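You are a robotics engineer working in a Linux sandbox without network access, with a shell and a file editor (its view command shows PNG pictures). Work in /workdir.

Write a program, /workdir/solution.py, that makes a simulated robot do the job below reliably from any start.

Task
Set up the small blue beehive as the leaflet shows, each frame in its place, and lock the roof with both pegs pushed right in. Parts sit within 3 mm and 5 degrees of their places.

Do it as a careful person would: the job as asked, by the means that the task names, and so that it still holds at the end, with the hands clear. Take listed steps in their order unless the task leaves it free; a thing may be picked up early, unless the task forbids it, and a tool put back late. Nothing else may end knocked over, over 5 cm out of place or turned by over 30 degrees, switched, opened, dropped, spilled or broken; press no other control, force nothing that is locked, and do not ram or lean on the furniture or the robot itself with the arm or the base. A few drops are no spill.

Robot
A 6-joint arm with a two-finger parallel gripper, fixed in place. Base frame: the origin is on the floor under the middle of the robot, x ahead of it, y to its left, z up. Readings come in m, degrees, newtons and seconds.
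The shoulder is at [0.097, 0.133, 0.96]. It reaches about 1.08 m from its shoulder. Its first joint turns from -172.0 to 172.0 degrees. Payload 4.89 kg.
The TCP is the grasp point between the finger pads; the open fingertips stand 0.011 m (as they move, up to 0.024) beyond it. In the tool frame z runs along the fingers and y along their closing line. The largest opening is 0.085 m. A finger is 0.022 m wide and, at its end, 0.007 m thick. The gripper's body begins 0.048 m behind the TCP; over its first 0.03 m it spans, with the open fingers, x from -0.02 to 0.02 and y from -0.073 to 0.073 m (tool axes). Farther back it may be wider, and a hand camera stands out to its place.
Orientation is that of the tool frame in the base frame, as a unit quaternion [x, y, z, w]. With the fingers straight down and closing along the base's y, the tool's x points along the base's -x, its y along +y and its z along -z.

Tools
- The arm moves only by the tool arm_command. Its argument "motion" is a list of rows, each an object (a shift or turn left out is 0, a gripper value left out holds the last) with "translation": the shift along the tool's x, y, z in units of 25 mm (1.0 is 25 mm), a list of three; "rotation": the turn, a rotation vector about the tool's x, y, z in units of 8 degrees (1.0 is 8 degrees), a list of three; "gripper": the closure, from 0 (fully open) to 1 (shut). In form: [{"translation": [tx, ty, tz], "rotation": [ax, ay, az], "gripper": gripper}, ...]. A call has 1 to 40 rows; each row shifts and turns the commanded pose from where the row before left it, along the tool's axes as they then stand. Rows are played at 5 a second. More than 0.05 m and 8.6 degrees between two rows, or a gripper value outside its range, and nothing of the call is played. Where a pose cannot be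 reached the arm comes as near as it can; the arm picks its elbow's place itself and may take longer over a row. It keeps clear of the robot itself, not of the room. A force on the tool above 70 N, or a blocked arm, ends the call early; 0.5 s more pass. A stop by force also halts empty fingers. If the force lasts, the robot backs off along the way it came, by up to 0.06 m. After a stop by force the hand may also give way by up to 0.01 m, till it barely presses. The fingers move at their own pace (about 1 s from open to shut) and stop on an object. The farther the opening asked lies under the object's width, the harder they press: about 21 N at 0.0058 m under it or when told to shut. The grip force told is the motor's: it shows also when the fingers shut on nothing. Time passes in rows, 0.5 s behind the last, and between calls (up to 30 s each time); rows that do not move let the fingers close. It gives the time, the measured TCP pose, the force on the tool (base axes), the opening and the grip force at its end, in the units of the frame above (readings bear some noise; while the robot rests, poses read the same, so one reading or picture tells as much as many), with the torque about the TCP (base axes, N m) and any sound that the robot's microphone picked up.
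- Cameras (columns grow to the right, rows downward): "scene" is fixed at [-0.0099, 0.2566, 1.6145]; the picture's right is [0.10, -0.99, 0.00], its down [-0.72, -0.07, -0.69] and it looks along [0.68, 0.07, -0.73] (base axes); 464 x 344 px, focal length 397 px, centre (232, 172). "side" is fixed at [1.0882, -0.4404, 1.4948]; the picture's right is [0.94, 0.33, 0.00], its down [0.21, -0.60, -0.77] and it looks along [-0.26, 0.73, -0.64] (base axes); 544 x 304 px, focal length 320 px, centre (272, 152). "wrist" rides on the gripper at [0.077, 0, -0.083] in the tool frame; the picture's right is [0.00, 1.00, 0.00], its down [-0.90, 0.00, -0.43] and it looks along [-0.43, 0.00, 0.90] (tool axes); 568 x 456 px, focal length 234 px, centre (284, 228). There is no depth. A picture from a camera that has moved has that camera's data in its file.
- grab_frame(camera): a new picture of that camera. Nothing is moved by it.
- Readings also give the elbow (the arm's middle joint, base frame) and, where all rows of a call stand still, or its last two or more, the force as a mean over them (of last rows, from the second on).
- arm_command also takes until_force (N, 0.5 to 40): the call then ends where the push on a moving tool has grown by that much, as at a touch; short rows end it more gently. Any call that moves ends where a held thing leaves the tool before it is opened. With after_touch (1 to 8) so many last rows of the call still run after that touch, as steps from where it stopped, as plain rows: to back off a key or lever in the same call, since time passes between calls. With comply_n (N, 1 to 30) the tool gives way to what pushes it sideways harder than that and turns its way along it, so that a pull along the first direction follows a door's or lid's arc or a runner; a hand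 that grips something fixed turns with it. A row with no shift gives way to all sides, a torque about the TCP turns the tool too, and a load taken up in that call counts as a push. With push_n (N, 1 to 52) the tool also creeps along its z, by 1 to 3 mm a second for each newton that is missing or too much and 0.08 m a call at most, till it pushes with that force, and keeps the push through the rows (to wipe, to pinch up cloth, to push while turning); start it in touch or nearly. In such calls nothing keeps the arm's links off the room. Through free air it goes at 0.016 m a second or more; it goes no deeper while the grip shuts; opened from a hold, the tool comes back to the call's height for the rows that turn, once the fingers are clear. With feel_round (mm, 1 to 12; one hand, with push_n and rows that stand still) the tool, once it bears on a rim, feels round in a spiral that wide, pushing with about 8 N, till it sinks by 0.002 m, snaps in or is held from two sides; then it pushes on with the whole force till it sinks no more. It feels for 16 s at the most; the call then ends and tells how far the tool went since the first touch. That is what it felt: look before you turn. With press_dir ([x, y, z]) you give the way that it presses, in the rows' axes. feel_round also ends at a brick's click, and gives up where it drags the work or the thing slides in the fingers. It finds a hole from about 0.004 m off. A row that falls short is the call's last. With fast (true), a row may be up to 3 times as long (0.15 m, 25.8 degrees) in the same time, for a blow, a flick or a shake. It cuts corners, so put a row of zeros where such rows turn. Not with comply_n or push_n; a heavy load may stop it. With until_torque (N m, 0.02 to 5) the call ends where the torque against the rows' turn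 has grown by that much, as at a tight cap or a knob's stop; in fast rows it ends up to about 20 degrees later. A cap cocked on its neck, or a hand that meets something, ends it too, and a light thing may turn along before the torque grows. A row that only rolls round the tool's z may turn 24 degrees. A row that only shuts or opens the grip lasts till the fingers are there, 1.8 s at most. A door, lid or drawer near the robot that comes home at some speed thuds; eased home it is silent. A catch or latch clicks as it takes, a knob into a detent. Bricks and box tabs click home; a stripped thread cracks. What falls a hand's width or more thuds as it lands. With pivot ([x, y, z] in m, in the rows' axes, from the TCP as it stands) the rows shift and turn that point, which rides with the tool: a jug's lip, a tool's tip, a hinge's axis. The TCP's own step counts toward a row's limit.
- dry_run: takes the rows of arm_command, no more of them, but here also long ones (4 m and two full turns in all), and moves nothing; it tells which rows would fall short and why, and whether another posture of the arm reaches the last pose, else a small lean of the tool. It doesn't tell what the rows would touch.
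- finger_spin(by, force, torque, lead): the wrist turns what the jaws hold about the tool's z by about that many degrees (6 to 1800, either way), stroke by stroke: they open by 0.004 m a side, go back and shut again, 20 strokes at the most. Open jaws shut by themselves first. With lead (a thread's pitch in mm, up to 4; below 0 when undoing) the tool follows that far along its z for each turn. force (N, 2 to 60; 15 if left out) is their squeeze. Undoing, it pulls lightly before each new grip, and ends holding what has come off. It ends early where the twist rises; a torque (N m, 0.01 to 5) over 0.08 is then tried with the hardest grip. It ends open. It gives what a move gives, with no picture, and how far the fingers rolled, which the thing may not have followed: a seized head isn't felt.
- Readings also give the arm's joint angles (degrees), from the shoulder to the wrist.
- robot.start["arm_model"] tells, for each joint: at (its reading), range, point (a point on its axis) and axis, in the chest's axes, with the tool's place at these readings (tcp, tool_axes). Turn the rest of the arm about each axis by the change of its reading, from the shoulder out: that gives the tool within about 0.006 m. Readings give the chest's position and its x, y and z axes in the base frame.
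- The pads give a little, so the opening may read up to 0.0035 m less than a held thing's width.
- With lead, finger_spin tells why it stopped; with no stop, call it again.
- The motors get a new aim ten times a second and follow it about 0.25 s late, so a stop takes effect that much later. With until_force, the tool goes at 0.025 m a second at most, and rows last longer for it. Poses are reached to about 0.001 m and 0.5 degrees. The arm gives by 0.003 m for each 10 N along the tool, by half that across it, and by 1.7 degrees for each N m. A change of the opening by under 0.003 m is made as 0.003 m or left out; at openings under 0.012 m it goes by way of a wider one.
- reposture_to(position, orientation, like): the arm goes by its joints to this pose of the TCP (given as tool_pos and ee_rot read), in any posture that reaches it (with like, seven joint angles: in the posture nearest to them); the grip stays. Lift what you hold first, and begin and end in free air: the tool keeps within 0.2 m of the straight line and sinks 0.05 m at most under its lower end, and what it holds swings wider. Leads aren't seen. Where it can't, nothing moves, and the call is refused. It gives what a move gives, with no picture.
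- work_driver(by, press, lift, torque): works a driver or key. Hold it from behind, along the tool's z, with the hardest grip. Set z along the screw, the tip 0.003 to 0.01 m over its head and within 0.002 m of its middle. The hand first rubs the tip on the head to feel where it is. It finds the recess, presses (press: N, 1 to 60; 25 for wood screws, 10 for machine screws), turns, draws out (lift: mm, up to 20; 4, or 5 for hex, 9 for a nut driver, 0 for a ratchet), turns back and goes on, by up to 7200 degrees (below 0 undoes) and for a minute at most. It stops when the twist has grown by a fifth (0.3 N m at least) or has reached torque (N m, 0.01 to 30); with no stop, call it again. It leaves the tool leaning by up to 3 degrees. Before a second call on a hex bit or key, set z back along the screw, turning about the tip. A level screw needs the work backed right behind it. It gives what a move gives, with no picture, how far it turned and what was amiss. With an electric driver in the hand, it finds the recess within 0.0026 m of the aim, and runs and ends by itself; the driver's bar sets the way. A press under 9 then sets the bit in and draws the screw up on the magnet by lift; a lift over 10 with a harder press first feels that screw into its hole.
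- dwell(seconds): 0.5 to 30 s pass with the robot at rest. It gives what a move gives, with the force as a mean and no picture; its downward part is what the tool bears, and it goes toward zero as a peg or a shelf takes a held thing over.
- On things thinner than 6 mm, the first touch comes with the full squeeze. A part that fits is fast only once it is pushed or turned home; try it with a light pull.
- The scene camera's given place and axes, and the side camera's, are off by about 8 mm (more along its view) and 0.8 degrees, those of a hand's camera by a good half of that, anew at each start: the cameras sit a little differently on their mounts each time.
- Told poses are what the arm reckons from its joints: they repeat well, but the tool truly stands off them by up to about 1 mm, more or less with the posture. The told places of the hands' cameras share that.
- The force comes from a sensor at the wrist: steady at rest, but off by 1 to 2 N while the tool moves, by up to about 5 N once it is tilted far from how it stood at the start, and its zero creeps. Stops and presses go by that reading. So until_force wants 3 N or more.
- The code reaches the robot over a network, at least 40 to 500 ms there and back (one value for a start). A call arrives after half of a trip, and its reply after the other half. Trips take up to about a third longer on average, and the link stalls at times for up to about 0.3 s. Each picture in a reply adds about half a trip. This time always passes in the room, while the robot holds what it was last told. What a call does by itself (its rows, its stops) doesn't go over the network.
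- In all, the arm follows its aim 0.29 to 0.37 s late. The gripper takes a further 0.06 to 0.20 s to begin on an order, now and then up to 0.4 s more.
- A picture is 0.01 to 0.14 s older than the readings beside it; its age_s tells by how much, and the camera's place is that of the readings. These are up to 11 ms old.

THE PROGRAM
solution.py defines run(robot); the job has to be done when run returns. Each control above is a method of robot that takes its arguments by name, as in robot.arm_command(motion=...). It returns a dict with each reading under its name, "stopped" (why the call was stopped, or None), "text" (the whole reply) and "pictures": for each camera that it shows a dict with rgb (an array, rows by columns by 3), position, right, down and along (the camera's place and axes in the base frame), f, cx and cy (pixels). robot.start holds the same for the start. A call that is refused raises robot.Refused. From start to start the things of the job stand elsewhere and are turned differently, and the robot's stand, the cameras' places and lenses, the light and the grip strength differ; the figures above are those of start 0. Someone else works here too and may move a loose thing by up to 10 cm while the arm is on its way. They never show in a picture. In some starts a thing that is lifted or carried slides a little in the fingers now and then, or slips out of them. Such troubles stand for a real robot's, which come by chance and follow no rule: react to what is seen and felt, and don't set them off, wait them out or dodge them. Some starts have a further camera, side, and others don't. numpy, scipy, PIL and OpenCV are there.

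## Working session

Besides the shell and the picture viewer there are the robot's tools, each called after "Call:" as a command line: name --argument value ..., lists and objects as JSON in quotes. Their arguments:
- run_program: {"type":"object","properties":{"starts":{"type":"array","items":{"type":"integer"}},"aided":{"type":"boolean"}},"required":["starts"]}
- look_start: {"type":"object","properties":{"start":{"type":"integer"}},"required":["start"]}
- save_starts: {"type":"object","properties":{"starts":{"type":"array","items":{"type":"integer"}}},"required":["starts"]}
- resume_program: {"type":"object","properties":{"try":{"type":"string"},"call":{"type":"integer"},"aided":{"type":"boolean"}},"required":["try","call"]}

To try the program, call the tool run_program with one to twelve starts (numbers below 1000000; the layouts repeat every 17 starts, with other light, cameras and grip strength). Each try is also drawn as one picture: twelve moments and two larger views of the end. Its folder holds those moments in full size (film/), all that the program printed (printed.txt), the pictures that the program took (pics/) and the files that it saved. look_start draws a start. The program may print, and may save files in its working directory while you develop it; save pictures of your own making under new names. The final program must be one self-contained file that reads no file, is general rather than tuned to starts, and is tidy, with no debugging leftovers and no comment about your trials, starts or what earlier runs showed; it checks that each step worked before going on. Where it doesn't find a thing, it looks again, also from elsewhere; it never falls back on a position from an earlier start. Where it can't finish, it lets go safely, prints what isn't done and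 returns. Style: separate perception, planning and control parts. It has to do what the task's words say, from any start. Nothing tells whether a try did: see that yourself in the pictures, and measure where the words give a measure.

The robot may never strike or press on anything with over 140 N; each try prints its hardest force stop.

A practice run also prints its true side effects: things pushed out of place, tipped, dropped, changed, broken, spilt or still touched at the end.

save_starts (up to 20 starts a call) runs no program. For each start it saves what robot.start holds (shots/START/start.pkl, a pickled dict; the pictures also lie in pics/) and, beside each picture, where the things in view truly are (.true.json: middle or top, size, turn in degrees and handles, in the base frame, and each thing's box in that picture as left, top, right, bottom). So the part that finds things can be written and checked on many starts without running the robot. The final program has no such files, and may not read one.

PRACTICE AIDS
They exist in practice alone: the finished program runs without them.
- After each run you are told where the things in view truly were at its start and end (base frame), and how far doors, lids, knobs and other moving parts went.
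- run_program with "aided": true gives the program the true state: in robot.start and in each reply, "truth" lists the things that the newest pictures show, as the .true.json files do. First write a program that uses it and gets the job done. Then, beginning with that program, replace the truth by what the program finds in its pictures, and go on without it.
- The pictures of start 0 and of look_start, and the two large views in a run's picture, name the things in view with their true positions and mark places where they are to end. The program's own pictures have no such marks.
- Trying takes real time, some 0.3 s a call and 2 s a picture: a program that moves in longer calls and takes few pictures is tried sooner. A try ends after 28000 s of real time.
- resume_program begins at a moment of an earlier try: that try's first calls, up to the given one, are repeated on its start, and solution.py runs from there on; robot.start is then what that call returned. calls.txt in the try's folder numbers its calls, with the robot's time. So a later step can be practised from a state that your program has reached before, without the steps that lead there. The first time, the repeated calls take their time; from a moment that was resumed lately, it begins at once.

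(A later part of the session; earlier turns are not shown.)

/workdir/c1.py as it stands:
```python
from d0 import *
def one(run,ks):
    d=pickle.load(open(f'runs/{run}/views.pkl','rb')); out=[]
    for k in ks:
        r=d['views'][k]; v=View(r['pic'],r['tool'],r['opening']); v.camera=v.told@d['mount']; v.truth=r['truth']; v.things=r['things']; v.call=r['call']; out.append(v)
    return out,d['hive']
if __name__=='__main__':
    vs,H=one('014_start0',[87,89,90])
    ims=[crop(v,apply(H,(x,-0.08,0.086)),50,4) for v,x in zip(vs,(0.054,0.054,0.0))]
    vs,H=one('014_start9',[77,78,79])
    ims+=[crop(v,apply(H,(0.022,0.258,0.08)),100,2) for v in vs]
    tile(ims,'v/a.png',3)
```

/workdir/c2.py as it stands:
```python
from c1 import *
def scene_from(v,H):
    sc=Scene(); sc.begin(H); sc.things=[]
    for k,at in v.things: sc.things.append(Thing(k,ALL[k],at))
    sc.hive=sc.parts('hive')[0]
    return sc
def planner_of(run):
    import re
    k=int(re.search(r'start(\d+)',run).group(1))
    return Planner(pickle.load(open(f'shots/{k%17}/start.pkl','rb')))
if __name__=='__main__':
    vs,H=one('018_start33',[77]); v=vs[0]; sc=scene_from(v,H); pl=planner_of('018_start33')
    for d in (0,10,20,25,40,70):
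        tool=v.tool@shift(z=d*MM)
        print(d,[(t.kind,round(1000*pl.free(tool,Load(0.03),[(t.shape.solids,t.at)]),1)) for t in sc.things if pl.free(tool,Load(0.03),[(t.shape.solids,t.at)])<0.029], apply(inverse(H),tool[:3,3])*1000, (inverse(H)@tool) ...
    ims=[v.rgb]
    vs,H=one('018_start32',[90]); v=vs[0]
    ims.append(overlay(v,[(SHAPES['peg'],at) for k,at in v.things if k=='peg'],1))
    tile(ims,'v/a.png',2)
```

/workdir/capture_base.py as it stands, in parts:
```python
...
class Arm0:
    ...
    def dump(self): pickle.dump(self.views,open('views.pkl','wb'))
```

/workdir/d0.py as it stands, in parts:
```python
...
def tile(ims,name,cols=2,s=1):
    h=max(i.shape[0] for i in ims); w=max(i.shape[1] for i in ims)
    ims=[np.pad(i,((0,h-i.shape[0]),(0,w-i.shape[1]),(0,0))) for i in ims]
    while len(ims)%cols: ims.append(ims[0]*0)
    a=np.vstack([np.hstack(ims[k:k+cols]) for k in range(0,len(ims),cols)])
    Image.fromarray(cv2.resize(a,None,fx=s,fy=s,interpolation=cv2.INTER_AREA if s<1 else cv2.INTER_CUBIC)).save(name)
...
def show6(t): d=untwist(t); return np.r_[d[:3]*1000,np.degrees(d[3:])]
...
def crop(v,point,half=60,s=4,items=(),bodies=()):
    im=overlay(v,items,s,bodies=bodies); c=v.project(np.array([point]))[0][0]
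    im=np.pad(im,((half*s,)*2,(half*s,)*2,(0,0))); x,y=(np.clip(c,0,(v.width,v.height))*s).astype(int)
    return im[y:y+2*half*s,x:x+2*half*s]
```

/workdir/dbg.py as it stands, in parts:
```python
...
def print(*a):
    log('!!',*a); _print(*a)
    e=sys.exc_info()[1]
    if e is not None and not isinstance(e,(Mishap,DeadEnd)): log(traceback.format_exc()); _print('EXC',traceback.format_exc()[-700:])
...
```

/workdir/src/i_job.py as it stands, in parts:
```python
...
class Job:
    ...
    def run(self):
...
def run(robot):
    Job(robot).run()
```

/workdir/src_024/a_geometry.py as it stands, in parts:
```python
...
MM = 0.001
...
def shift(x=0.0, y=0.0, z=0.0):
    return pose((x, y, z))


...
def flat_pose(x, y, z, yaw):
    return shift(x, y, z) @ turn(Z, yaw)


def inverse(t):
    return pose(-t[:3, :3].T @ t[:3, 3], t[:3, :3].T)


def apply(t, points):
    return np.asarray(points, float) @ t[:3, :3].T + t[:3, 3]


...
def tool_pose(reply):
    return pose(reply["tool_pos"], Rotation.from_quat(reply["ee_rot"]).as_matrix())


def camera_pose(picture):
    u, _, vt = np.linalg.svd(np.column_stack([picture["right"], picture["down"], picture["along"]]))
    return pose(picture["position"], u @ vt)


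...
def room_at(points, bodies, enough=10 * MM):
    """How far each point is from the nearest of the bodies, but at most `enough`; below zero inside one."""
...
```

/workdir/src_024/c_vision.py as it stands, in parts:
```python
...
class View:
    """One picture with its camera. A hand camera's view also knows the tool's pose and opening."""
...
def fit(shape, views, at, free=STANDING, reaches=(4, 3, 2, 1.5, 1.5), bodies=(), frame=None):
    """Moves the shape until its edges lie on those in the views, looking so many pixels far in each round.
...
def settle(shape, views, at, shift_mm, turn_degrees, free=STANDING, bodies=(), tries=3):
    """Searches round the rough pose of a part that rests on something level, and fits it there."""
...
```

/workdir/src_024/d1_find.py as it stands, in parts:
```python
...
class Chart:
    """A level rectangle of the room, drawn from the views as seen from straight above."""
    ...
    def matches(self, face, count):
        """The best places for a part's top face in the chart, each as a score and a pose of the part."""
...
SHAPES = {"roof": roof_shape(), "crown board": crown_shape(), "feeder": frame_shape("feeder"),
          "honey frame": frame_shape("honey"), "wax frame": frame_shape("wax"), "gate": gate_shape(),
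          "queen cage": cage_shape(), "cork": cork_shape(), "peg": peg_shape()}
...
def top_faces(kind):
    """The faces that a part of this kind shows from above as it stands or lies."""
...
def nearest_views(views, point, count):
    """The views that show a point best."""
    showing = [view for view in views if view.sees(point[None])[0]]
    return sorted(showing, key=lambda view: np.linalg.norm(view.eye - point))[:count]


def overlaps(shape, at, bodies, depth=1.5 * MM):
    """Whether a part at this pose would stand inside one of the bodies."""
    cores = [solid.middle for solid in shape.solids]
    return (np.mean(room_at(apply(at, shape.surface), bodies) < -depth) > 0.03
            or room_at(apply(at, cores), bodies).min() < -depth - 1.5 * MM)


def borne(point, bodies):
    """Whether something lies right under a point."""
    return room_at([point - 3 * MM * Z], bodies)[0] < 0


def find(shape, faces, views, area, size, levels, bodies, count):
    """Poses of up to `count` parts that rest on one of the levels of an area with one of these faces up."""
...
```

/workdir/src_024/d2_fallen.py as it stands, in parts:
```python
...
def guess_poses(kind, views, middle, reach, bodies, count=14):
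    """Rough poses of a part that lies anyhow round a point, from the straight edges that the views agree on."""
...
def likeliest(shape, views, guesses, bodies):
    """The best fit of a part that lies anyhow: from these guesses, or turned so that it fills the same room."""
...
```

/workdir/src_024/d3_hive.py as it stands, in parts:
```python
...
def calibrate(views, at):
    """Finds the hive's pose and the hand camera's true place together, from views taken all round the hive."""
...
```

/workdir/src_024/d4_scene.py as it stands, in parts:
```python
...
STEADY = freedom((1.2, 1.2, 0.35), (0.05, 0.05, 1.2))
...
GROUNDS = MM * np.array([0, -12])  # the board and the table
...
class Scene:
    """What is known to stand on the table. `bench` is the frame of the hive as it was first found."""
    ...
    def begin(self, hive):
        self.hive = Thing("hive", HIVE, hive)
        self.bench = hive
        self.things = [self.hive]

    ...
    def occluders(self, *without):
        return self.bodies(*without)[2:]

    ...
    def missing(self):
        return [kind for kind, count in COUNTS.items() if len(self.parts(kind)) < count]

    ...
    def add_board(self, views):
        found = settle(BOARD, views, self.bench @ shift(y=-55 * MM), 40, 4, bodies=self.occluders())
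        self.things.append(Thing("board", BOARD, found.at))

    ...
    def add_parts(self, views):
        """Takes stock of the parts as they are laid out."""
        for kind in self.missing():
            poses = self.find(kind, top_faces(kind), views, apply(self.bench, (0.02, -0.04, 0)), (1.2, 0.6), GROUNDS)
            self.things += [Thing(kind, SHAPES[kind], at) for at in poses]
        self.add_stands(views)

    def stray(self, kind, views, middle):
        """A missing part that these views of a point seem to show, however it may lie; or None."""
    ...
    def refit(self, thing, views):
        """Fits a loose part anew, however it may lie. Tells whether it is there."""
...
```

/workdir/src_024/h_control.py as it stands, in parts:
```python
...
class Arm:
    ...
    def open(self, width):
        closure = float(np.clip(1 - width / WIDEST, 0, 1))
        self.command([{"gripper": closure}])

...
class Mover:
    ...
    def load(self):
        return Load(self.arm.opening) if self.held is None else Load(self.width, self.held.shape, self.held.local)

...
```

```bash
cd /workdir && ls runs/025_start102/pics | grep wrist.png | tr '\n' ' ' | cut -c1-400; echo; cat runs/025_start102/pics/001_wrist.json; echo; head -c 1500 runs/025_start102/calls.txt; echo; cat src/d1_find.py src/d2_fallen.py
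```

```text
000_wrist.png 003_wrist.png 005_wrist.png 008_wrist.png 010_wrist.png 013_wrist.png 015_wrist.png 018_wrist.png 021_wrist.png 023_wrist.png 026_wrist.png 028_wrist.png 031_wrist.png 033_wrist.png 036_wrist.png 038_wrist.png 041_wrist.png 044_wrist.png 046_wrist.png 049_wrist.png 051_wrist.png 054_wrist.png 057_wrist.png 059_wrist.png 063_wrist.png 066_wrist.png 069_wrist.png 072_wrist.png 074_wris


1 5.3 s arm_command
2 5.5 s grab_frame
3 9.6 s arm_command
4 9.9 s grab_frame
5 14.0 s arm_command
6 14.2 s grab_frame
7 18.4 s arm_command
8 18.6 s grab_frame
9 25.3 s arm_command
10 25.4 s grab_frame
11 29.5 s arm_command
12 29.7 s grab_frame
13 34.0 s arm_command
14 34.1 s grab_frame
15 42.8 s arm_command
16 43.0 s grab_frame
17 45.7 s arm_command
18 45.9 s grab_frame
19 48.9 s arm_command
20 49.1 s grab_frame
21 52.1 s arm_command
22 52.3 s grab_frame
23 55.2 s arm_command
24 55.3 s grab_frame
25 58.2 s arm_command
26 58.4 s grab_frame
27 61.0 s arm_command
28 61.2 s grab_frame
29 63.7 s arm_command
30 63.9 s grab_frame
31 66.6 s arm_command
32 66.7 s grab_frame
33 89.1 s arm_command
34 89.3 s grab_frame
35 93.6 s arm_command
36 93.8 s grab_frame
37 100.9 s arm_command
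38 101.1 s grab_frame
39 105.4 s arm_command
40 105.6 s grab_frame
41 112.5 s arm_command
42 112.7 s grab_frame
43 123.5 s arm_command
44 123.6 s grab_frame
45 128.5 s arm_command
46 128.7 s grab_frame
47 137.8 s arm_command
48 139.5 s arm_command
49 139.7 s grab_frame
50 146.4 s arm_command
51 146.7 s grab_frame
52 154.2 s arm_command
53 154.4 s grab_frame
54 166.4 s arm_command
55 166.6 s grab_frame
56 170.9 s arm_command
57 171.1 s grab_frame
58 178.0 s arm_command
59 178.2 s grab_frame
60 186.0 s arm_command
61 187.4 s arm_command
62 187.5 s grab_frame
63 189.2 s arm_command
64 194.0 s arm_command
65 194.2 s grab_frame
66 196.5 s arm_command
67 198.7 s arm_command
68 204.9 s arm_command
69 205.2 s grab_
# ======================================================================================
# Perception: finding parts
# ======================================================================================

def ramp(values, low, high):
    return np.clip((values - low) / (high - low), 0, 1)


class Colours:
    """How much each pixel of a picture looks like each of the kit's colours, from 0 to 1."""

    def __init__(self, rgb, valid):
        red, green, blue = np.moveaxis(rgb.astype(np.float32), -1, 0)
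        total = red + green + blue + 30
        self.valid = valid
        self.redder, self.yellower = 100 * (red - green) / total, 100 * (green - blue) / total
        self.light = total / (np.percentile(total[valid], 65) if valid.any() else 1.0)

    def like(self, colour):
        redder, yellower, light = self.redder, self.yellower, self.light
        return self.valid * {
            "blue": lambda: ramp(redder + yellower, 0, -5),
            "red": lambda: ramp(redder - yellower, 10, 18) * ramp(redder, 20, 27),
            "green": lambda: ramp(redder, 0, -5) * ramp(yellower, 3, 8),
            "yellow": lambda: ramp(yellower - redder, 1, 6) * ramp(yellower, 11, 15) * ramp(redder, -2, 3),
            "pink": lambda: ramp(redder, 4, 8) * ramp(yellower, 4, 1.5) * ramp(light, 0.5, 0.8),
            "grey": lambda: ramp(np.hypot(redder, yellower), 7, 4) * ramp(light, 0.4, 0.6),
            "wood": lambda: ramp(redder, 2, 5) * ramp(redder, 24, 18) * ramp(yellower, 3, 6) * ramp(light, 0.6, 0.85),
            "brown": lambda: ramp(redder, 2, 6) * ramp(redder, 28, 22) * ramp(light, 0.95, 0.7),
            "dark": lambda: ramp(light, 0.8, 0.5)}[colour]()


class Chart:
    """A level rectangle of the room, drawn from the views as seen from straight above."""

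    def __init__(self, views, frame, size, cell):
        self.frame, self.cell = frame, cell
        self.counts = np.rint(np.asarray(size) / cell).astype(int)
        xs, ys = (cell * (np.arange(count) - count / 2) for count in self.counts)
        points = apply(frame, np.dstack([*np.meshgrid(xs, ys), np.zeros(self.counts[::-1])]))
        self.cover = np.zeros(self.counts[::-1], np.float32)
        rgb = np.zeros((*self.cover.shape, 3), np.float32)
        field = np.zeros(self.cover.shape, np.complex64)
        for view in views:
            pixels = view.project(points)[0].astype(np.float32)
            steep = (view.eye[2] - frame[2, 3]) / np.linalg.norm(points - view.eye, axis=2)
            weight = (cv2.remap(view.open_sight, pixels, None, cv2.INTER_NEAREST) * np.maximum(steep, 0) ** 3
                      * (steep > 0.45)).astype(np.float32)
            if weight.any():
                left, top, width, height = cv2.boundingRect((weight > 0).astype(np.uint8))
                part = np.s_[top:top + height, left:left + width]
                signal, seen = (cv2.remap(image, pixels[part], None, cv2.INTER_LINEAR, borderMode=cv2.BORDER_REPLICATE)
                                for image in (view.signal, view.rgb))
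                field[part] += weight[part] * edge_field(signal)
                rgb[part] += weight[part][..., None] * seen
                self.cover += weight
        self.colours = Colours(rgb / np.maximum(self.cover, 1e-3)[..., None], self.cover > 0)
        self.layers = edge_layers(field / np.maximum(self.cover, 1e-3), 1)

    def total(self, images, offsets):
        """The mean of the images, each moved back by its offset in the chart's plane."""
        cells = np.rint(offsets[:, :2] / self.cell).astype(int)
        rows, columns = self.cover.shape
        total = np.zeros((rows, columns), np.uint16)
        for image, (x, y) in zip(images, cells):
            if abs(x) < columns and abs(y) < rows:
                total[max(-y, 0):rows - max(y, 0), max(-x, 0):columns - max(x, 0)] += \
                    image[max(y, 0):rows + min(y, 0), max(x, 0):columns + min(x, 0)]
        return total * np.float32(1 / 255 / len(cells))

    def matches(self, face, count):
        """The best places for a part's top face in the chart, each as a score and a pose of the part."""
        likeness = {colour: (255 * self.colours.like(colour)).astype(np.uint8) for colour in face.colours}
        step = min(12.0, np.degrees(2.5 * self.cell / face.radius))
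        yaws = np.linspace(0, face.period, int(face.period / step) + 1, endpoint=False)
        best, best_yaw = np.zeros_like(self.cover), np.zeros_like(self.cover)
        for yaw in yaws:
            turned = turn(Z, yaw)
            score = np.sqrt(np.multiply(*(
                self.total([self.layers[k] for k in layer_of(apply(turned, normals))], apply(turned, points))
                for points, normals in face.sides)))
            for colour, points in face.colours.items():
                score *= 0.15 + 0.85 * self.total([likeness[colour]] * len(points), apply(turned, points))
            best_yaw[score > best] = yaw
            np.maximum(best, score, out=best)
        found = []
        for _ in range(count):
            row, column = np.unravel_index(best.argmax(), best.shape)
            place = self.cell * (np.array([column, row]) - self.counts / 2)
            found.append((float(best[row, column]),
                          self.frame @ flat_pose(*place, 0, best_yaw[row, column]) @ face.to_part))
            cv2.circle(best, (int(column), int(row)), int(14 * MM / self.cell), 0, -1)
        return found


class Face:
    """The top face by which a resting part is found: points on its outline, and points that have known colours.

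    `rest` is the part's pose over the ground, `centre` the middle of the face (mm, in the part's frame), and the
    outline repeats after a turn by `period`. Edges along and across count apart, so that stripes do not match.
    """

    def __init__(self, shape, rest, centre, period, tags=None, **colours):
        middle = apply(rest, MM * np.array(centre, float))
        self.height, self.period = middle[2], period
        self.to_part = pose(-middle) @ rest
        self.colours = {colour: MM * np.array([(x, y, 0) for x, y in spots]) for colour, spots in colours.items()}
        points = apply(self.to_part, shape.points)
        normals = np.cross(shape.tangents @ rest[:3, :3].T, Z)
        on_face = ((np.abs(points[:, 2]) < 4 * MM) & (np.linalg.norm(normals, axis=1) > 0.95)
                   & np.isin(shape.kinds, Shape.SHARP) & np.isin(shape.point_tags, tags or shape.tags))
        self.radius = np.linalg.norm(points[on_face], axis=1).max()
        self.sides = []
        for across in (False, True):
            chosen = np.flatnonzero(on_face & ((np.abs(normals[:, 0]) > np.abs(normals[:, 1])) == across))
            chosen = chosen[np.linspace(0, len(chosen) - 1, min(len(chosen), 20)).astype(int)]
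            self.sides.append((points[chosen] * (1, 1, 0), normals[chosen]))


def resting(shape, rotation):
    """The pose of a part that lies on the ground, turned this way."""
    return shift(z=-apply(rotation, shape.corners)[:, 2].min()) @ rotation


def lattice(xs, ys):
    return list(itertools.product(xs, ys))


HIVE, BOARD, RACK, HOLDER = hive_shape(), board_shape(), rack_shape(), holder_shape()
SHAPES = {"roof": roof_shape(), "crown board": crown_shape(), "feeder": frame_shape("feeder"),
          "honey frame": frame_shape("honey"), "wax frame": frame_shape("wax"), "gate": gate_shape(),
          "queen cage": cage_shape(), "cork": cork_shape(), "peg": peg_shape()}
COUNTS = dict.fromkeys(SHAPES, 1) | {"honey frame": 2, "wax frame": 2, "peg": 2}
BODY_COLOURS = {"feeder": "green", "gate": "yellow", "queen cage": "pink", "roof": "grey", "peg": "brown"}


def top_faces(kind):
    """The faces that a part of this kind shows from above as it stands or lies."""
    shape, upright, racked = SHAPES[kind], np.eye(4), shift(z=97 * MM)
    face = functools.partial(Face, shape)
    if kind == "roof":
        return [face(upright, (0, 0, 118), 180, ["handle"], brown=lattice((-40, -20, 0, 20, 40), (0,)),
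                     grey=lattice((-60, 0, 60), (-35, 35)))]
    if kind == "crown board":
        return [face(upright, (0, 0, 11), 360, dark=[(-18, -9), (-18, 9), (69, 0), (75, 0)])]
    if kind == "feeder":
        return [face(racked, (0, 0, 0), 180, green=lattice((-9, 9), (-50, 0, 50)))]
    if kind == "honey frame":
        return [face(racked, (0, 0, 0), 180, red=lattice((-3, 3), (-28, 0, 28)))]
    if kind == "wax frame":
        return [face(racked, (0, 0, 0), 180, wood=lattice((-4, 4), (-52, -25, 0, 25, 52)))]
    if kind == "gate":
        return [face(upright, (0, 0, 52), 180, yellow=lattice((-18, -6, 6, 18), (0,)))]
    if kind == "queen cage":
        return [face(upright, (0, 0, 54), 180, pink=lattice((-4, 4), (-12, 0, 12))),
                face(resting(shape, turn(Y, 86)), (-5, 0, 27), 180, pink=lattice((-23, 0, 23), (-12, 12)))]
    if kind == "cork":
        return [face(upright, (0, 0, 23), 1, ["head"], wood=lattice((-6, 6), (-6, 6)))]
    return [face(shift(z=8 * MM), (0, -12, 8), 180, ["head"], brown=lattice((-4, 4), (-8, 0, 8)))]


def tumbled_faces(kind):
    """Further faces of the small parts, whose edges are too short or round to find them by once they have tumbled."""
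    shape = SHAPES[kind]
    if kind == "cork":
        upside_down, on_side = resting(shape, turn(X, 180)), resting(shape, turn(X, 90))
        return [Face(shape, upside_down, (0, 0, 0), 1, ["stub"], wood=lattice((-4, 4), (-4, 4))),
                Face(cork_section(), on_side, (0, 0, 14), 360, wood=lattice((-5, 0, 5), (-5, 0, 8)))]
    if kind == "peg":
        return [Face(shape, resting(shape, turn(X, 90)), (0, 0, 0), 90, ["head"], brown=lattice((-6, 6), (-6, 6)))]
    return []


def nearest_views(views, point, count):
    """The views that show a point best."""
    showing = [view for view in views if view.sees(point[None])[0]]
    return sorted(showing, key=lambda view: np.linalg.norm(view.eye - point))[:count]


def overlaps(shape, at, bodies, depth=1.5 * MM):
    """Whether a part at this pose would stand inside one of the bodies."""
    cores = [solid.middle for solid in shape.solids]
    return (np.mean(room_at(apply(at, shape.surface), bodies) < -depth) > 0.03
            or room_at(apply(at, cores), bodies).min() < -depth - 1.5 * MM)


def borne(point, bodies):
    """Whether something lies right under a point."""
    return room_at([point - 3 * MM * Z], bodies)[0] < 0


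def find(shape, faces, views, area, size, levels, bodies, count):
    """Poses of up to `count` parts that rest on one of the levels of an area with one of these faces up."""
    matches = []
    for face, level in itertools.product(faces, levels):
        chart = Chart(views, area @ shift(z=level + face.height), size, 1.5 * MM)
        for score, at in chart.matches(face, count + 4):
            top = at @ inverse(face.to_part)
            if score > 0.26 and borne(top[:3, 3] - face.height * Z, bodies) and not overlaps(shape, at, bodies):
                matches.append((score, top, face))
    fits = []
    for score, top, face in sorted(matches, key=lambda match: -match[0])[:count + 3]:
        near = nearest_views(views, top[:3, 3], 4)
        if not near:
            continue
        for angle in (0, 180) if face.period == 180 else (0,):
            found = settle(shape, near, top @ turn(Z, angle) @ face.to_part, 3, 6, bodies=bodies, tries=1)
            if found.good(max(0.45, 0.85 - score), 50):
                fits.append((score + found.support * found.count / (found.count + 30), found.at))
    poses = []
    for _, at in sorted(fits, key=lambda pair: -pair[0]):
        if len(poses) < count and not overlaps(shape, at, bodies + [(shape.solids, other) for other in poses]):
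            poses.append(at)
    return poses
# ======================================================================================
# Perception: parts that have fallen and may lie in any way
# ======================================================================================

ANYHOW = freedom(10, 10)
QUARTER_TURNS = [pose(rotation=matrix) for matrix in Rotation.create_group("O").as_matrix()]


def along_edges(ends, count):
    """Evenly spread points on each of many straight edges, given by their ends."""
    shares = ((np.arange(count) + 0.5) / count)[:, None]
    return ends[:, None, 0] * (1 - shares) + ends[:, None, 1] * shares


def off_edges(points, ends):
    """How far each of the points is from each of the straight edges."""
    runs = ends[:, 1] - ends[:, 0]
    offsets = points[:, None] - ends[:, 0]
    shares = np.clip(np.sum(offsets * runs, -1) / np.sum(runs * runs, -1), 0, 1)
    return np.linalg.norm(offsets - shares[..., None] * runs, axis=-1)


def picture_edges(view, colour):
    """The straight edges in a picture that border on a colour, each as the rays through its two ends."""
    detector, found = cv2.createLineSegmentDetector(), [np.zeros((0, 1, 4))]
    grey, red_green, yellow_blue = np.moveaxis(view.signal, 2, 0)
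    for image in (90 * np.log1p(grey / 16), 128 + 200 * red_green / (grey + 30), 60 + 150 * yellow_blue / (grey + 30)):
        lines = detector.detect(np.clip(image, 0, 255).astype(np.uint8))[0]
        found += [] if lines is None else [lines]
    ends = np.vstack(found).reshape(-1, 2, 2)
    wanted = view.open_sight
    if colour:
        wanted = cv2.dilate(cv2.blur(view.colours.like(colour).astype(np.float32), (3, 3)), np.ones((5, 5), np.uint8))
    keep = (np.linalg.norm(ends[:, 0] - ends[:, 1], axis=1) > 8) & (sample(wanted, along_edges(ends, 5)).mean(1) > 0.35)
    return view.rays(ends[keep])


def edge_evidence(view, ends):
    """How clearly a view shows each of these edges in space, from 0 to 1."""
    pixels, inside = view.project(along_edges(ends, 7))
    runs = pixels[:, -1] - pixels[:, 0]
    columns, rows = np.moveaxis(np.rint(pixels).astype(int) * inside[..., None], 2, 0)
    return (view.edge_map(0)[layer_of(runs[:, ::-1] * (-1, 1))[:, None], rows, columns] * inside).mean(1) / 255


def crossings(view, rays, other, other_rays):
    """Where in space the edges of one view would be if they were edges of another view: their numbers and ends."""
    normals = unit(np.cross(other_rays[:, 0], other_rays[:, 1]))
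    depths = (normals @ (other.eye - view.eye))[:, None] / (np.einsum("iek,jk->ije", rays, normals) + 1e-12)
    steep = np.abs(unit(np.cross(rays[:, 0], rays[:, 1])) @ normals.T) < 0.985
    i, j = np.nonzero(steep & ((depths > 0.06) & (depths < 0.6)).all(2))
    ends = view.eye + depths[i, j][..., None] * rays[i]
    runs = other_rays[j, 1] - other_rays[j, 0]
    one, two = (np.sort(np.einsum("iek,ik->ie", sight, runs)) for sight in (unit(ends - other.eye), other_rays[j]))
    shared = np.minimum(one[:, 1], two[:, 1]) - np.maximum(one[:, 0], two[:, 0])
    keep = shared > 0.45 * np.maximum(one[:, 1] - one[:, 0], two[:, 1] - two[:, 0])
    return i[keep], ends[keep]


def space_edges(views, colour, middle, reach, bodies):
    """Straight edges in space round a point that belong to none of the known bodies, the clearest first."""
    rays, found = [picture_edges(view, colour) for view in views], []
    for view, own in zip(views, rays):
        others = [(other, theirs) for other, theirs in zip(views, rays) if other is not view]
        numbers, ends = map(np.concatenate, zip(*(crossings(view, own, *other) for other in others)))
        scores = sum(np.square(edge_evidence(other, ends)) for other, _ in others)
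        free = room_at(along_edges(ends, 3).reshape(-1, 3), bodies).reshape(-1, 3)
        known = np.abs(free).max(1) < 2 * MM
        scores *= np.where(known, 1.5, free.min(1) > -2 * MM)
        order = np.argsort(-scores)
        best = order[np.unique(numbers[order], return_index=True)[1]]
        best = best[(scores[best] > 0.5) & ~known[best] & (np.linalg.norm(ends[best, 0] - middle, axis=1) < reach)]
        found += zip(scores[best] * np.linalg.norm(ends[best, 0] - ends[best, 1], axis=1) ** 0.3, ends[best])
    edges = np.zeros((0, 2, 3))
    for _, ends in sorted(found, key=lambda pair: -pair[0]):
        if len(edges) < 200 and (off_edges(ends, edges).max(0) > 2.5 * MM).all():
            edges = np.vstack([edges, [ends]])
    return edges


def corner_frames(edges, slack):
    """For each two edges that are square to each other, in both orders: the frame that they span and their ends in it.

    Its x runs along the first edge, its y along the second, and its z leads from the one to the other.
    """
    runs = unit(edges[:, 1] - edges[:, 0])
    i, j = np.nonzero(np.abs(runs @ runs.T) < slack)
    z = unit(np.cross(runs[i], runs[j]))
    axes = np.stack([runs[i], np.cross(z, runs[i]), z], -1)
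    first, second = ((edges[k] - edges[i, :1]) @ axes for k in (i, j))
    across = second[:, :, 0].mean(1)[:, None]
    frames = np.tile(np.eye(4), (len(i), 1, 1))
    frames[:, :3, :3], frames[:, :3, 3] = axes, edges[i, 0] + across * runs[i]
    return frames, np.column_stack([first[:, :, 0] - across, second[:, :, 1], second[:, :, 2].mean(1)]), i < j


def corner_poses(shape, edges):
    """All poses that lay two of the shape's straight edges on two of these edges in space."""
    own_frames, own_ends, _ = corner_frames(np.vstack([shape.straight, shape.straight[:, ::-1]]), 0.01)
    to_part = np.linalg.inv(own_frames)
    frames, ends, once = corner_frames(edges, 0.13)
    poses = [np.zeros((0, 4, 4))]
    for frame, seen in zip(frames[once], ends[once]):
        over = ((own_ends - seen) * (1, -1, 1, -1, 0)).max(1)
        poses.append(frame @ to_part[(over < 4 * MM) & (np.abs(own_ends[:, 4] - seen[4]) < 2 * MM)])
    return np.vstack(poses)


def rough_scores(shape, views, poses):
    """How well each of very many poses matches the edges in the views, without regard to what hides what."""
    index = np.flatnonzero(np.isin(shape.kinds, Shape.SHARP))
    index = index[np.linspace(0, len(index) - 1, 90).astype(int)]
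    points, tangents = shape.points[index].T, shape.tangents[index].T
    scores = np.zeros(len(poses))
    for view, first in itertools.product(views, range(0, len(poses), 2000)):
        moved = inverse(view.camera) @ poses[first:first + 2000]
        axes = moved[:, :3, :3]
        local, runs = axes @ points + moved[:, :3, 3:], axes @ tangents
        facing = np.minimum(*(np.sum(local * (axes @ side[index].T), 1) for side in (shape.normals, shape.others))) < 0
        flat = local[:, :2] / np.maximum(local[:, 2:], 1e-3)
        runs = runs[:, :2] - flat * runs[:, 2:]
        layers = layer_of(np.column_stack([-runs[:, 1].ravel(), runs[:, 0].ravel()])).reshape(facing.shape)
        columns, rows = (np.clip(np.rint(view.centre[k] + view.focal * flat[:, k]), 0, size - 1).astype(int)
                         for k, size in enumerate((view.width, view.height)))
        scores[first:first + 2000] += np.sum(facing * (view.edge_map(1)[layers, rows, columns] / 255 - 0.2), 1)
    return scores


def guess_poses(kind, views, middle, reach, bodies, count=14):
    """Rough poses of a part that lies anyhow round a point, from the straight edges that the views agree on."""
    shape = SHAPES[kind]
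    poses = corner_poses(shape, space_edges(views, BODY_COLOURS.get(kind), middle, reach, bodies))
    marks = np.vstack([solid.middle + 0.8 * (solid.corners[:8] - solid.middle) for solid in shape.solids])
    points = np.einsum("kij,nj->kni", poses[:, :3, :3], marks) + poses[:, None, :3, 3]
    free = room_at(points.reshape(-1, 3), bodies).reshape(points.shape[:2]).min(1) > -3 * MM
    poses, points = poses[free], np.sort(points[free], 1)
    scores, best = rough_scores(shape, views, poses), []
    while len(best) < count and np.isfinite(scores).any():
        best.append(poses[scores.argmax()])
        scores[np.linalg.norm(points - points[scores.argmax()], axis=2).max(1) < 5 * MM] = -np.inf
    return best


def likeliest(shape, views, guesses, bodies):
    """The best fit of a part that lies anyhow: from these guesses, or turned so that it fills the same room."""
    def best_of(poses):
        fits = [fit(shape, views, at, ANYHOW, (5, 4, 3, 2, 1.5, 1.5), bodies) for at in poses]
        return max((found for found in fits if not overlaps(shape, found.at, bodies, 3 * MM)),
                   key=lambda found: found.evidence, default=Fit(np.eye(4)))

    found, size = best_of(guesses), np.ptp(shape.corners, axis=0)
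    alike = [pose(shape.middle) @ turned @ pose(-shape.middle) for turned in QUARTER_TURNS
             if np.abs(np.abs(turned[:3, :3] @ size) - size).max() < 6 * MM]
    other = best_of([found.at @ turned for turned in alike]) if found.count else found
    return other if other.evidence > found.evidence + 5 else found


def frame_kind(views, at, bodies):
    """Tells a honey frame from a wax frame, by the red mark on its top and by the colour of its comb."""
    top = apply(at, MM * np.array([(x, y, 0.5) for x, y in lattice((-3, 3), span(28, 7))]))
    comb = apply(at, MM * np.array(list(itertools.product((-9.5, 9.5), (-20, 0, 20), (-35, -45, -55)))))
    votes = 0.0
    for view, (points, colour, sign) in itertools.product(views, ((top, "red", 1), (comb, "yellow", -1))):
        seen = points[view.sees(points, [(SHAPES["wax frame"].solids, at), *bodies])]
        votes += sign * np.sum(sample(view.colours.like(colour).astype(np.float32), view.project(seen)[0]) - 0.3)
    return "honey frame" if votes > 0 else "wax frame"cat: runs/025_start102/pics/001_wrist.json: No such file or directory
```

```bash
cd /workdir && cat runs/025_start102/pics/003_wrist.json; echo; cat src/d3_hive.py | sed -n '/^def calibrate/,$p'; grep -n "def camera_pose" -A8 src/*.py; grep -n "bracket" src/e_kinematics.py src/f_clearance.py; ls -la runs/025_start102/pics | sed -n 1,14p
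```

```text
{"position": [0.6296, 0.2957, 1.2261], "right": [-0.6929, 0.721, 0.003], "down": [0.6518, 0.6246, 0.4301], "along": [0.3082, 0.2999, -0.9028], "f": 234.0, "cx": 284.0, "cy": 228.0, "age_s": 0.045}
def calibrate(views, at):
    """Finds the hive's pose and the hand camera's true place together, from views taken all round the hive."""
    marks = MM * rectangle(102, 67, 116)
    search = offset_grid(span(12, 1.5), span(12, 1.5), span(12, 3), span(1, 1))
    state, sightings = np.zeros(12), []

    def misses(values):
        offsets = [apply(told @ twist(values[:6]) @ seen, marks) - apply(at @ twist(values[6:]), marks)
                   for told, seen in sightings]
        return np.concatenate([np.ravel(offsets) / MM, values / np.concatenate([MOUNT_FREEDOM, LEVEL])])

    for view in views:
        view.camera, expected = view.told @ twist(state[:6]), at @ twist(state[6:])
        best = search[edge_scores(HIVE_BOX, [view], expected, search, 1).argmax()]
        found = fit(HIVE_BOX, [view], expected @ best, freedom(5, 1), (4, 3, 2, 1.5, 1.5))
        if found.good(0.6):
            sightings.append((view.told, inverse(view.camera) @ found.at))
            state = least_squares(misses, state, loss="soft_l1", x_scale=0.01).x
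    found, mount = fit_with_mount(HIVE_BOX, views, at @ twist(state[6:]), twist(state[:6]), (3, 3, 2))
    return fit_with_mount(HIVE, views, face_entrance(views, found.at), mount, (2, 1.5, 1.5))
src/a_geometry.py:96:def camera_pose(picture):
src/a_geometry.py-97-    u, _, vt = np.linalg.svd(np.column_stack([picture["right"], picture["down"], picture["along"]]))
src/a_geometry.py-98-    return pose(picture["position"], u @ vt)
src/a_geometry.py-99-
src/a_geometry.py-100-
src/a_geometry.py-101-class Solid:
src/a_geometry.py-102-    """A convex body, kept as its corners and as the planes that bound it."""
src/a_geometry.py-103-
src/a_geometry.py-104-    def __init__(self, corners):
src/f_clearance.py:69:        self.bracket = inverse(tool_pose(start)) @ camera_pose(start["pictures"]["wrist"])
src/f_clearance.py:169:        sight = self.bracket[:3, :3] @ unit((0, -0.12, 1))
src/f_clearance.py:173:                tool = tool @ pose(-self.bracket[:3, 3] - distance * sight)
total 35920
drwxr-xr-x 2 agent agent  12288 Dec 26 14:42 .
drwxr-xr-x 4 agent agent   4096 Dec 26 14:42 ..
-rw-r--r-- 1 agent agent    197 Jan  1  1970 000_scene.json
-rw-r--r-- 1 agent agent 275629 Jan  1  1970 000_scene.png
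-rw-r--r-- 1 agent agent    200 Jan  1  1970 000_side.json
-rw-r--r-- 1 agent agent 304893 Jan  1  1970 000_side.png
-rw-r--r-- 1 agent agent    196 Jan  1  1970 000_wrist.json
-rw-r--r-- 1 agent agent 427249 Jan  1  1970 000_wrist.png
-rw-r--r-- 1 agent agent    196 Jan  1  1970 003_wrist.json
-rw-r--r-- 1 agent agent 412258 Jan  1  1970 003_wrist.png
-rw-r--r-- 1 agent agent    198 Jan  1  1970 005_wrist.json
-rw-r--r-- 1 agent agent 396404 Jan  1  1970 005_wrist.png
-rw-r--r-- 1 agent agent    199 Jan  1  1970 008_wrist.json
```

```bash
cd /workdir && cat > rp.py <<'E'
"""views of a clean run, from its pics folder"""
from c2 import *
def picture(path):
    p=json.load(open(path[:-4]+'.json')); p['rgb']=np.array(Image.open(path).convert('RGB')); return p
def replay(run,opening=lambda k:0.0853):
    start=pickle.load(open(f"shots/{int(run.split('start')[1])%17}/start.pkl",'rb'))
    files=sorted(glob.glob(f'runs/{run}/pics/*_wrist.png'))
    first=picture(files[0])
    bracket=inverse(tool_pose(start))@camera_pose(start['pictures']['wrist'])
    vs=[]
    for k,f in enumerate(files[1:]):
        v=View(picture(f)); v.tool=v.told@inverse(bracket); v.opening=opening(k); v.file=f; vs.append(v)
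    room=[View(picture(f)) for f in sorted(glob.glob(f'runs/{run}/pics/000_s*.png'))]
    return vs,room,start
def stock(vs,H0,n=16):
    found,mount=calibrate(vs[:7],H0)
    for v in vs: v.camera=v.told@mount
    sc=Scene(); sc.begin(found.at); sc.add_board(vs[:n]); sc.add_parts(vs[:n])
    return sc,mount,found
def hive_from(x,y): return flat_pose(x,y,0.81,-45)@shift(0,0.0165,-0.058)
def listing(sc): return [(t.kind,show6(inverse(sc.bench)@t.at).round(1).tolist()) for t in sc.things]
E
cat > u5.py <<'E'
from rp import *
vs,room,start=replay('025_start102')
sc,mount,found=stock(vs,hive_from(0.695,0.363))
print(found.support,show6(mount))
for l in listing(sc): print(l)
print(sc.missing())
pickle.dump((sc.bench,mount,[(t.kind,t.at) for t in sc.things]),open('u5.pkl','wb'))
tile([v.rgb for v in vs[7:16]],'v/a.png',3,0.8)
E
python u5.py
```

```text
0.8828332312716881 [ 0.18 -2.33 -6.81 -0.09 -0.5   0.13]
('hive', [0.0, 0.0, 0.0, 0.0, 0.0, 0.0])
('board', [0.1, -55.3, -0.7, -0.0, 0.0, -0.1])
('roof', [236.1, 56.4, 0.6, 0.0, -0.1, 96.2])
('crown board', [-270.0, -144.9, 0.1, 0.0, -0.0, -0.1])
('feeder', [-274.9, 29.9, 97.1, 0.0, -0.0, 0.0])
('honey frame', [-320.8, 30.3, 97.2, -0.0, -0.0, 0.0])
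('honey frame', [-228.9, 30.0, 97.3, 0.0, -0.0, 0.0])
('wax frame', [-183.1, 29.8, 97.2, -0.0, 0.0, 0.1])
('gate', [297.9, -140.7, -0.0, 0.0, -0.0, -0.6])
('queen cage', [445.8, -43.6, -6.6, -11.2, 85.5, 12.0])
('cork', [303.7, -187.1, -0.2, -0.0, -0.0, -1.4])
('peg', [96.8, -178.1, 8.0, 0.0, 0.0, 124.6])
('peg', [27.9, -149.8, 7.8, 0.0, -0.0, -77.3])
('rack', [-274.9, 30.4, 0.4, -0.0, -0.0, -0.1])
('holder', [298.4, -140.6, 0.4, 0.0, -0.0, -0.2])
['wax frame']
```

View /workdir/v/a.png

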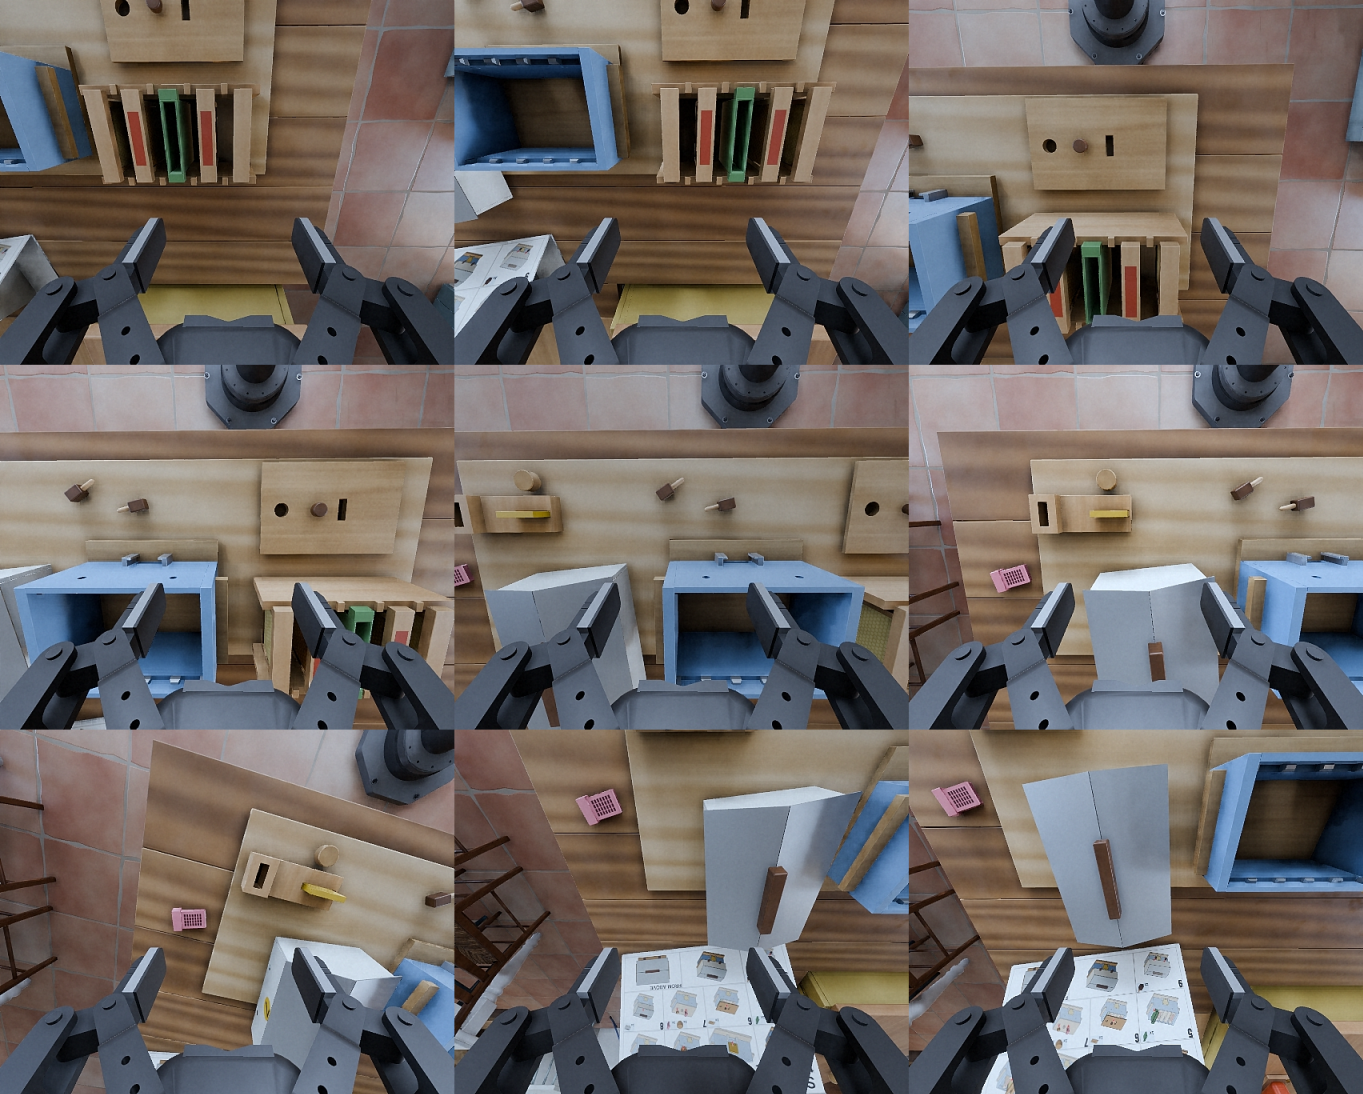

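```bash
cd /workdir && cat > u6.py <<'E'
from rp import *
vs,room,start=replay('025_start102')
H,mount,things=pickle.load(open('u5.pkl','rb'))
for v in vs: v.camera=v.told@mount
class V: pass
V.things=[t for t in things if t[0] not in('wax frame','rack','holder','gate','cork','peg','queen cage')]
sc=scene_from(V,H); views=vs[:16]; shape=SHAPES['wax frame']; face=top_faces('wax frame')[0]
bodies=sc.bodies()[:1]+sc.occluders()
area=H@shift(0.02,-0.04,0)
for level in GROUNDS:
    chart=Chart(views,area@shift(z=level+face.height),(1.2,0.6),1.5*MM)
    for score,at in chart.matches(face,8):
        top=at@inverse(face.to_part)
        near=nearest_views(views,top[:3,3],4)
        f=settle(shape,near,at,3,6,bodies=bodies,tries=1)
        print(level,round(score,2),show6(inverse(H)@at),borne(top[:3,3]-face.height*Z,bodies),overlaps(shape,at,bodies),[views.index(v) for v in near],round(f.support,2),f.count,show6(inverse(H)@f.at))
V.things=things; sc=scene_from(V,H)
for ks in ([16,17,18,19,20],):
    p=sc.stray('wax frame',[vs[k] for k in ks],apply(H,(0,-0.0165,0.05)))
    print(p and show6(inverse(H)@p.at))
for k in range(16,30): print(k,vs[k].file[-13:],(apply(inverse(H),vs[k].eye)*1000).round())
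E
python u6.py
```

```text
0.0 0.39 [-323.5   30.5   97.     0.     0.     0. ] True True [7, 9, 8, 4] 0.78 686 [-320.69   30.11   97.2     0.03   -0.01    0.  ]
0.0 0.38 [-184.   29.   97.    0.    0.    0.] True False [8, 10, 1, 7] 0.87 696 [-183.12   29.82   97.24   -0.01    0.02    0.05]
0.0 0.37 [-389.5   36.5   97.     0.     0.     0. ] True False [7, 9, 8, 5] 0.3 756 [-389.17   35.7    96.62    0.01    0.     -0.05]
0.0 0.35 [-368.5   29.    97.     0.     0.     0. ] True False [7, 9, 8, 10] 0.78 606 [-366.7    29.99   97.55   -0.02    0.02   -0.1 ]
0.0 0.33 [-328.   -182.5    97.      0.     -0.     88.24] True False [9, 10, 5, 0] 0.13 892 [-330.11 -183.06   96.96   -0.01    0.01   89.86]
0.0 0.3 [-388.     20.     97.      0.      0.      7.06] True False [7, 9, 8, 5] 0.28 750 [-389.19   20.87   96.67   -0.01    0.01    0.12]
0.0 0.3 [-323.5    6.5   97.     0.     0.     0. ] True True [9, 7, 8, 4] 0.63 674 [-320.73    6.01   97.07    0.02    0.01   -0.01]
0.0 0.3 [-373.   -131.5    97.      0.      0.    176.47] True False [9, 0] 0.2 413 [-379.11 -134.02   97.08   -0.03   -0.   -179.02]
-0.012 0.39 [-182.5   33.5   85.     0.     0.     0. ] True False [8, 3, 10, 1] 0.36 685 [-186.47   35.58   85.1    -0.      0.      4.37]
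-0.012 0.39 [-226.    30.5   85.     0.     0.     0. ] True True [8, 7, 1, 5] 0.51 562 [-229.04   29.62   85.53   -0.     -0.01    0.04]
-0.012 0.38 [-323.5   23.    85.     0.     0.     0. ] True True [7, 9, 8, 4] 0.39 359 [-322.22   24.65   85.39    0.01   -0.     -3.31]
-0.012 0.35 [-367.    33.5   85.     0.     0.     0. ] True False [7, 9, 8, 5] 0.43 547 [-368.9    34.64   84.95    0.      0.01    2.58]
-0.012 0.35 [-334.   -185.5    85.      0.     -0.     88.24] True False [9, 10, 5, 0] 0.17 739 [-333.75 -186.18   85.04    0.     -0.     89.86]
-0.012 0.33 [-323.5   38.    85.     0.     0.     0. ] True True [7, 9, 8, 4] 0.58 363 [-321.02   33.9    85.46   -0.01   -0.     -0.3 ]
-0.012 0.32 [-379.   -136.     85.      0.      0.    176.47] True False [9, 0] 0.15 344 [-377.27 -137.19   84.96    0.     -0.    179.  ]
-0.012 0.32 [-184.   20.   85.    0.    0.    0.] True False [8, 10, 3, 1] 0.36 713 [-184.76   23.24   85.35    0.     -0.01    3.19]
None
16 044_wrist.png [  0. -41. 375.]
17 046_wrist.png [-37.  16. 376.]
18 049_wrist.png [ 38.  15. 375.]
19 051_wrist.png [   0. -120.  376.]
20 054_wrist.png [ 17.  71. 375.]
21 057_wrist.png [  0.  10. 366.]
22 059_wrist.png [-36. 128. 376.]
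23 063_wrist.png [ 42. 146. 375.]
24 066_wrist.png [  1. -13. 375.]
25 069_wrist.png [ 12. 181. 374.]
26 072_wrist.png [-205.  -99.  221.]
27 074_wrist.png [-121.    8.  251.]
28 077_wrist.png [-290.    8.  251.]
29 081_wrist.png [ 296. -286.  175.]
```

```bash
cd /workdir && cat > u7.py <<'E'
from rp import *
vs,room,start=replay('025_start102')
H,mount,things=pickle.load(open('u5.pkl','rb'))
for v in vs: v.camera=v.told@mount
class V: pass
V.things=things; sc=scene_from(V,H); shape=SHAPES['wax frame']
views=vs[21:26]; mid=apply(H,(0,0.09,0.05))
level=sc.find('wax frame',top_faces('wax frame'),views,mid,(0.44,0.44),GROUNDS); print('level',[show6(inverse(H)@a) for a in level])
g=guess_poses('wax frame',views,mid,0.25,sc.bodies()); b=likeliest(shape,views,level+g,sc.occluders()); print(b.support,b.count,show6(inverse(H)@b.at))
p=sc.stray('wax frame',views,mid); print(p and show6(inverse(H)@p.at))
sc.things.append(p)
f=fit(shape,vs[21:29],p.at,STEADY,bodies=sc.occluders(p)); print(f.support,f.count)
print(sc.refit(p,vs[21:29]),show6(inverse(H)@p.at),(inverse(H)@p.at)[:3,:3])
print('overlap',np.mean(room_at(apply(p.at,shape.surface),sc.occluders(p))<-1.5*MM),np.mean(room_at(apply(p.at,shape.surface),sc.occluders(p))<-3*MM))
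tile([crop(v,p.middle,90,2,[(shape,p.at)],sc.occluders(p)) for v in (vs[21],vs[22],vs[26],vs[27],vs[28])],'v/a.png',3)
E
python u7.py
```

```text
level [array([-205.41,   38.52,   97.1 ,    0.01,    0.02,    0.59])]
0.4568421052631579 475 [-46.41 -69.73 128.26 -10.11 -11.02 -89.33]
[-205.41   38.52   97.1     0.01    0.02    0.59]
0.6744186046511628 731
True [-205.87   37.08   97.19    0.01    0.02    0.11] [[ 1. -0.  0.]
 [ 0.  1. -0.]
 [-0.  0.  1.]]
overlap 0.0 0.0
```

View /workdir/v/a.png

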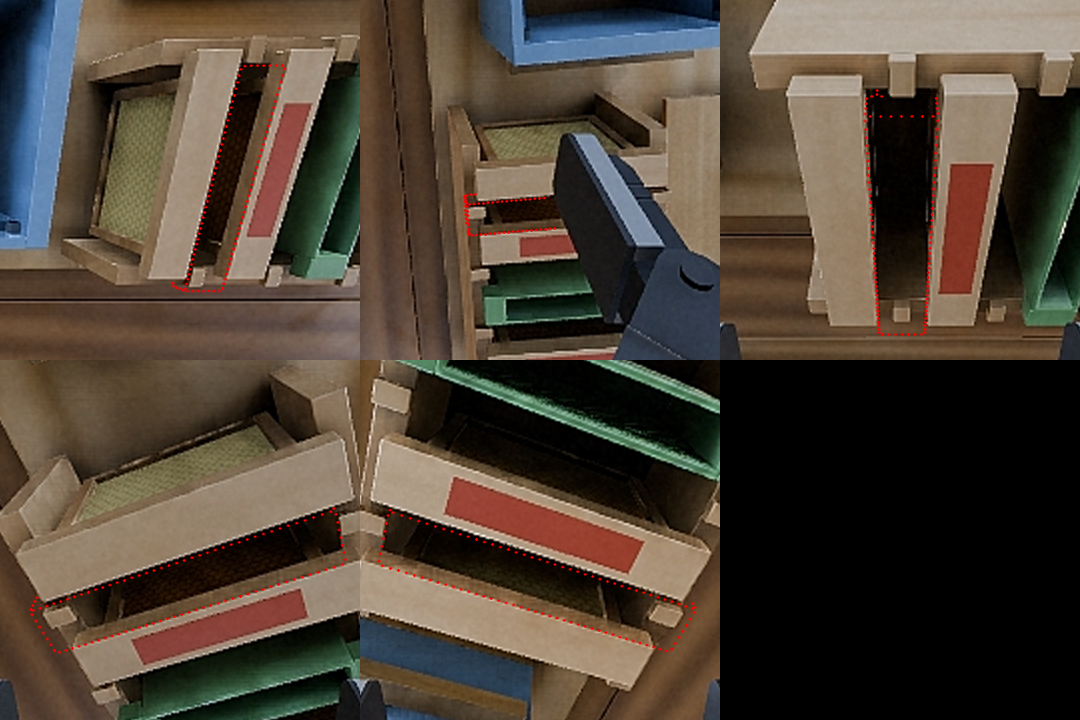

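```bash
cd /workdir && cat > u8.py <<'E'
from rp import *
vs,room,start=replay('025_start112')
sc,mount,found=stock(vs,hive_from(0.483,0.363)); H=sc.bench
pickle.dump((sc.bench,mount,[(t.kind,t.at) for t in sc.things]),open('u8.pkl','wb'))
print(len(vs),sc.missing())
p=np.array([0.344,0.562,0.85]); print(apply(inverse(H),p)*1000)
print([(k,(apply(inverse(H),vs[k].eye)*1000).round().astype(int).tolist()) for k in range(36,64)])
E
python u8.py
```

```text
232 []
[-238.44   25.78   97.79]
[(36, [-321, -50, 268]), (37, [-322, -49, 198]), (38, [-322, -50, 198]), (39, [35, -80, 317]), (40, [36, -81, 237]), (41, [35, -81, 281]), (42, [-184, -50, 267]), (43, [-184, -50, 196]), (44, [-184, -50, 196]), (45, [-36, -80, 314]), (46, [-36, -80, 236]), (47, [-37, -81, 282]), (48, [-38, -137, 279]), (49, [45, -32, 309]), (50, [-119, -33, 309]), (51, [-367, -50, 267]), (52, [-367, -49, 197]), (53, [-367, -49, 197]), (54, [-157, 17, 372]), (55, [-196, 73, 371]), (56, [-120, 72, 371]), (57, [-159, -63, 372]), (58, [-148, 130, 371]), (59, [-239, -109, 262]), (60, [-157, -4, 291]), (61, [-322, -5, 291]), (62, [-221, 67, 370]), (63, [-259, 123, 372])]
```

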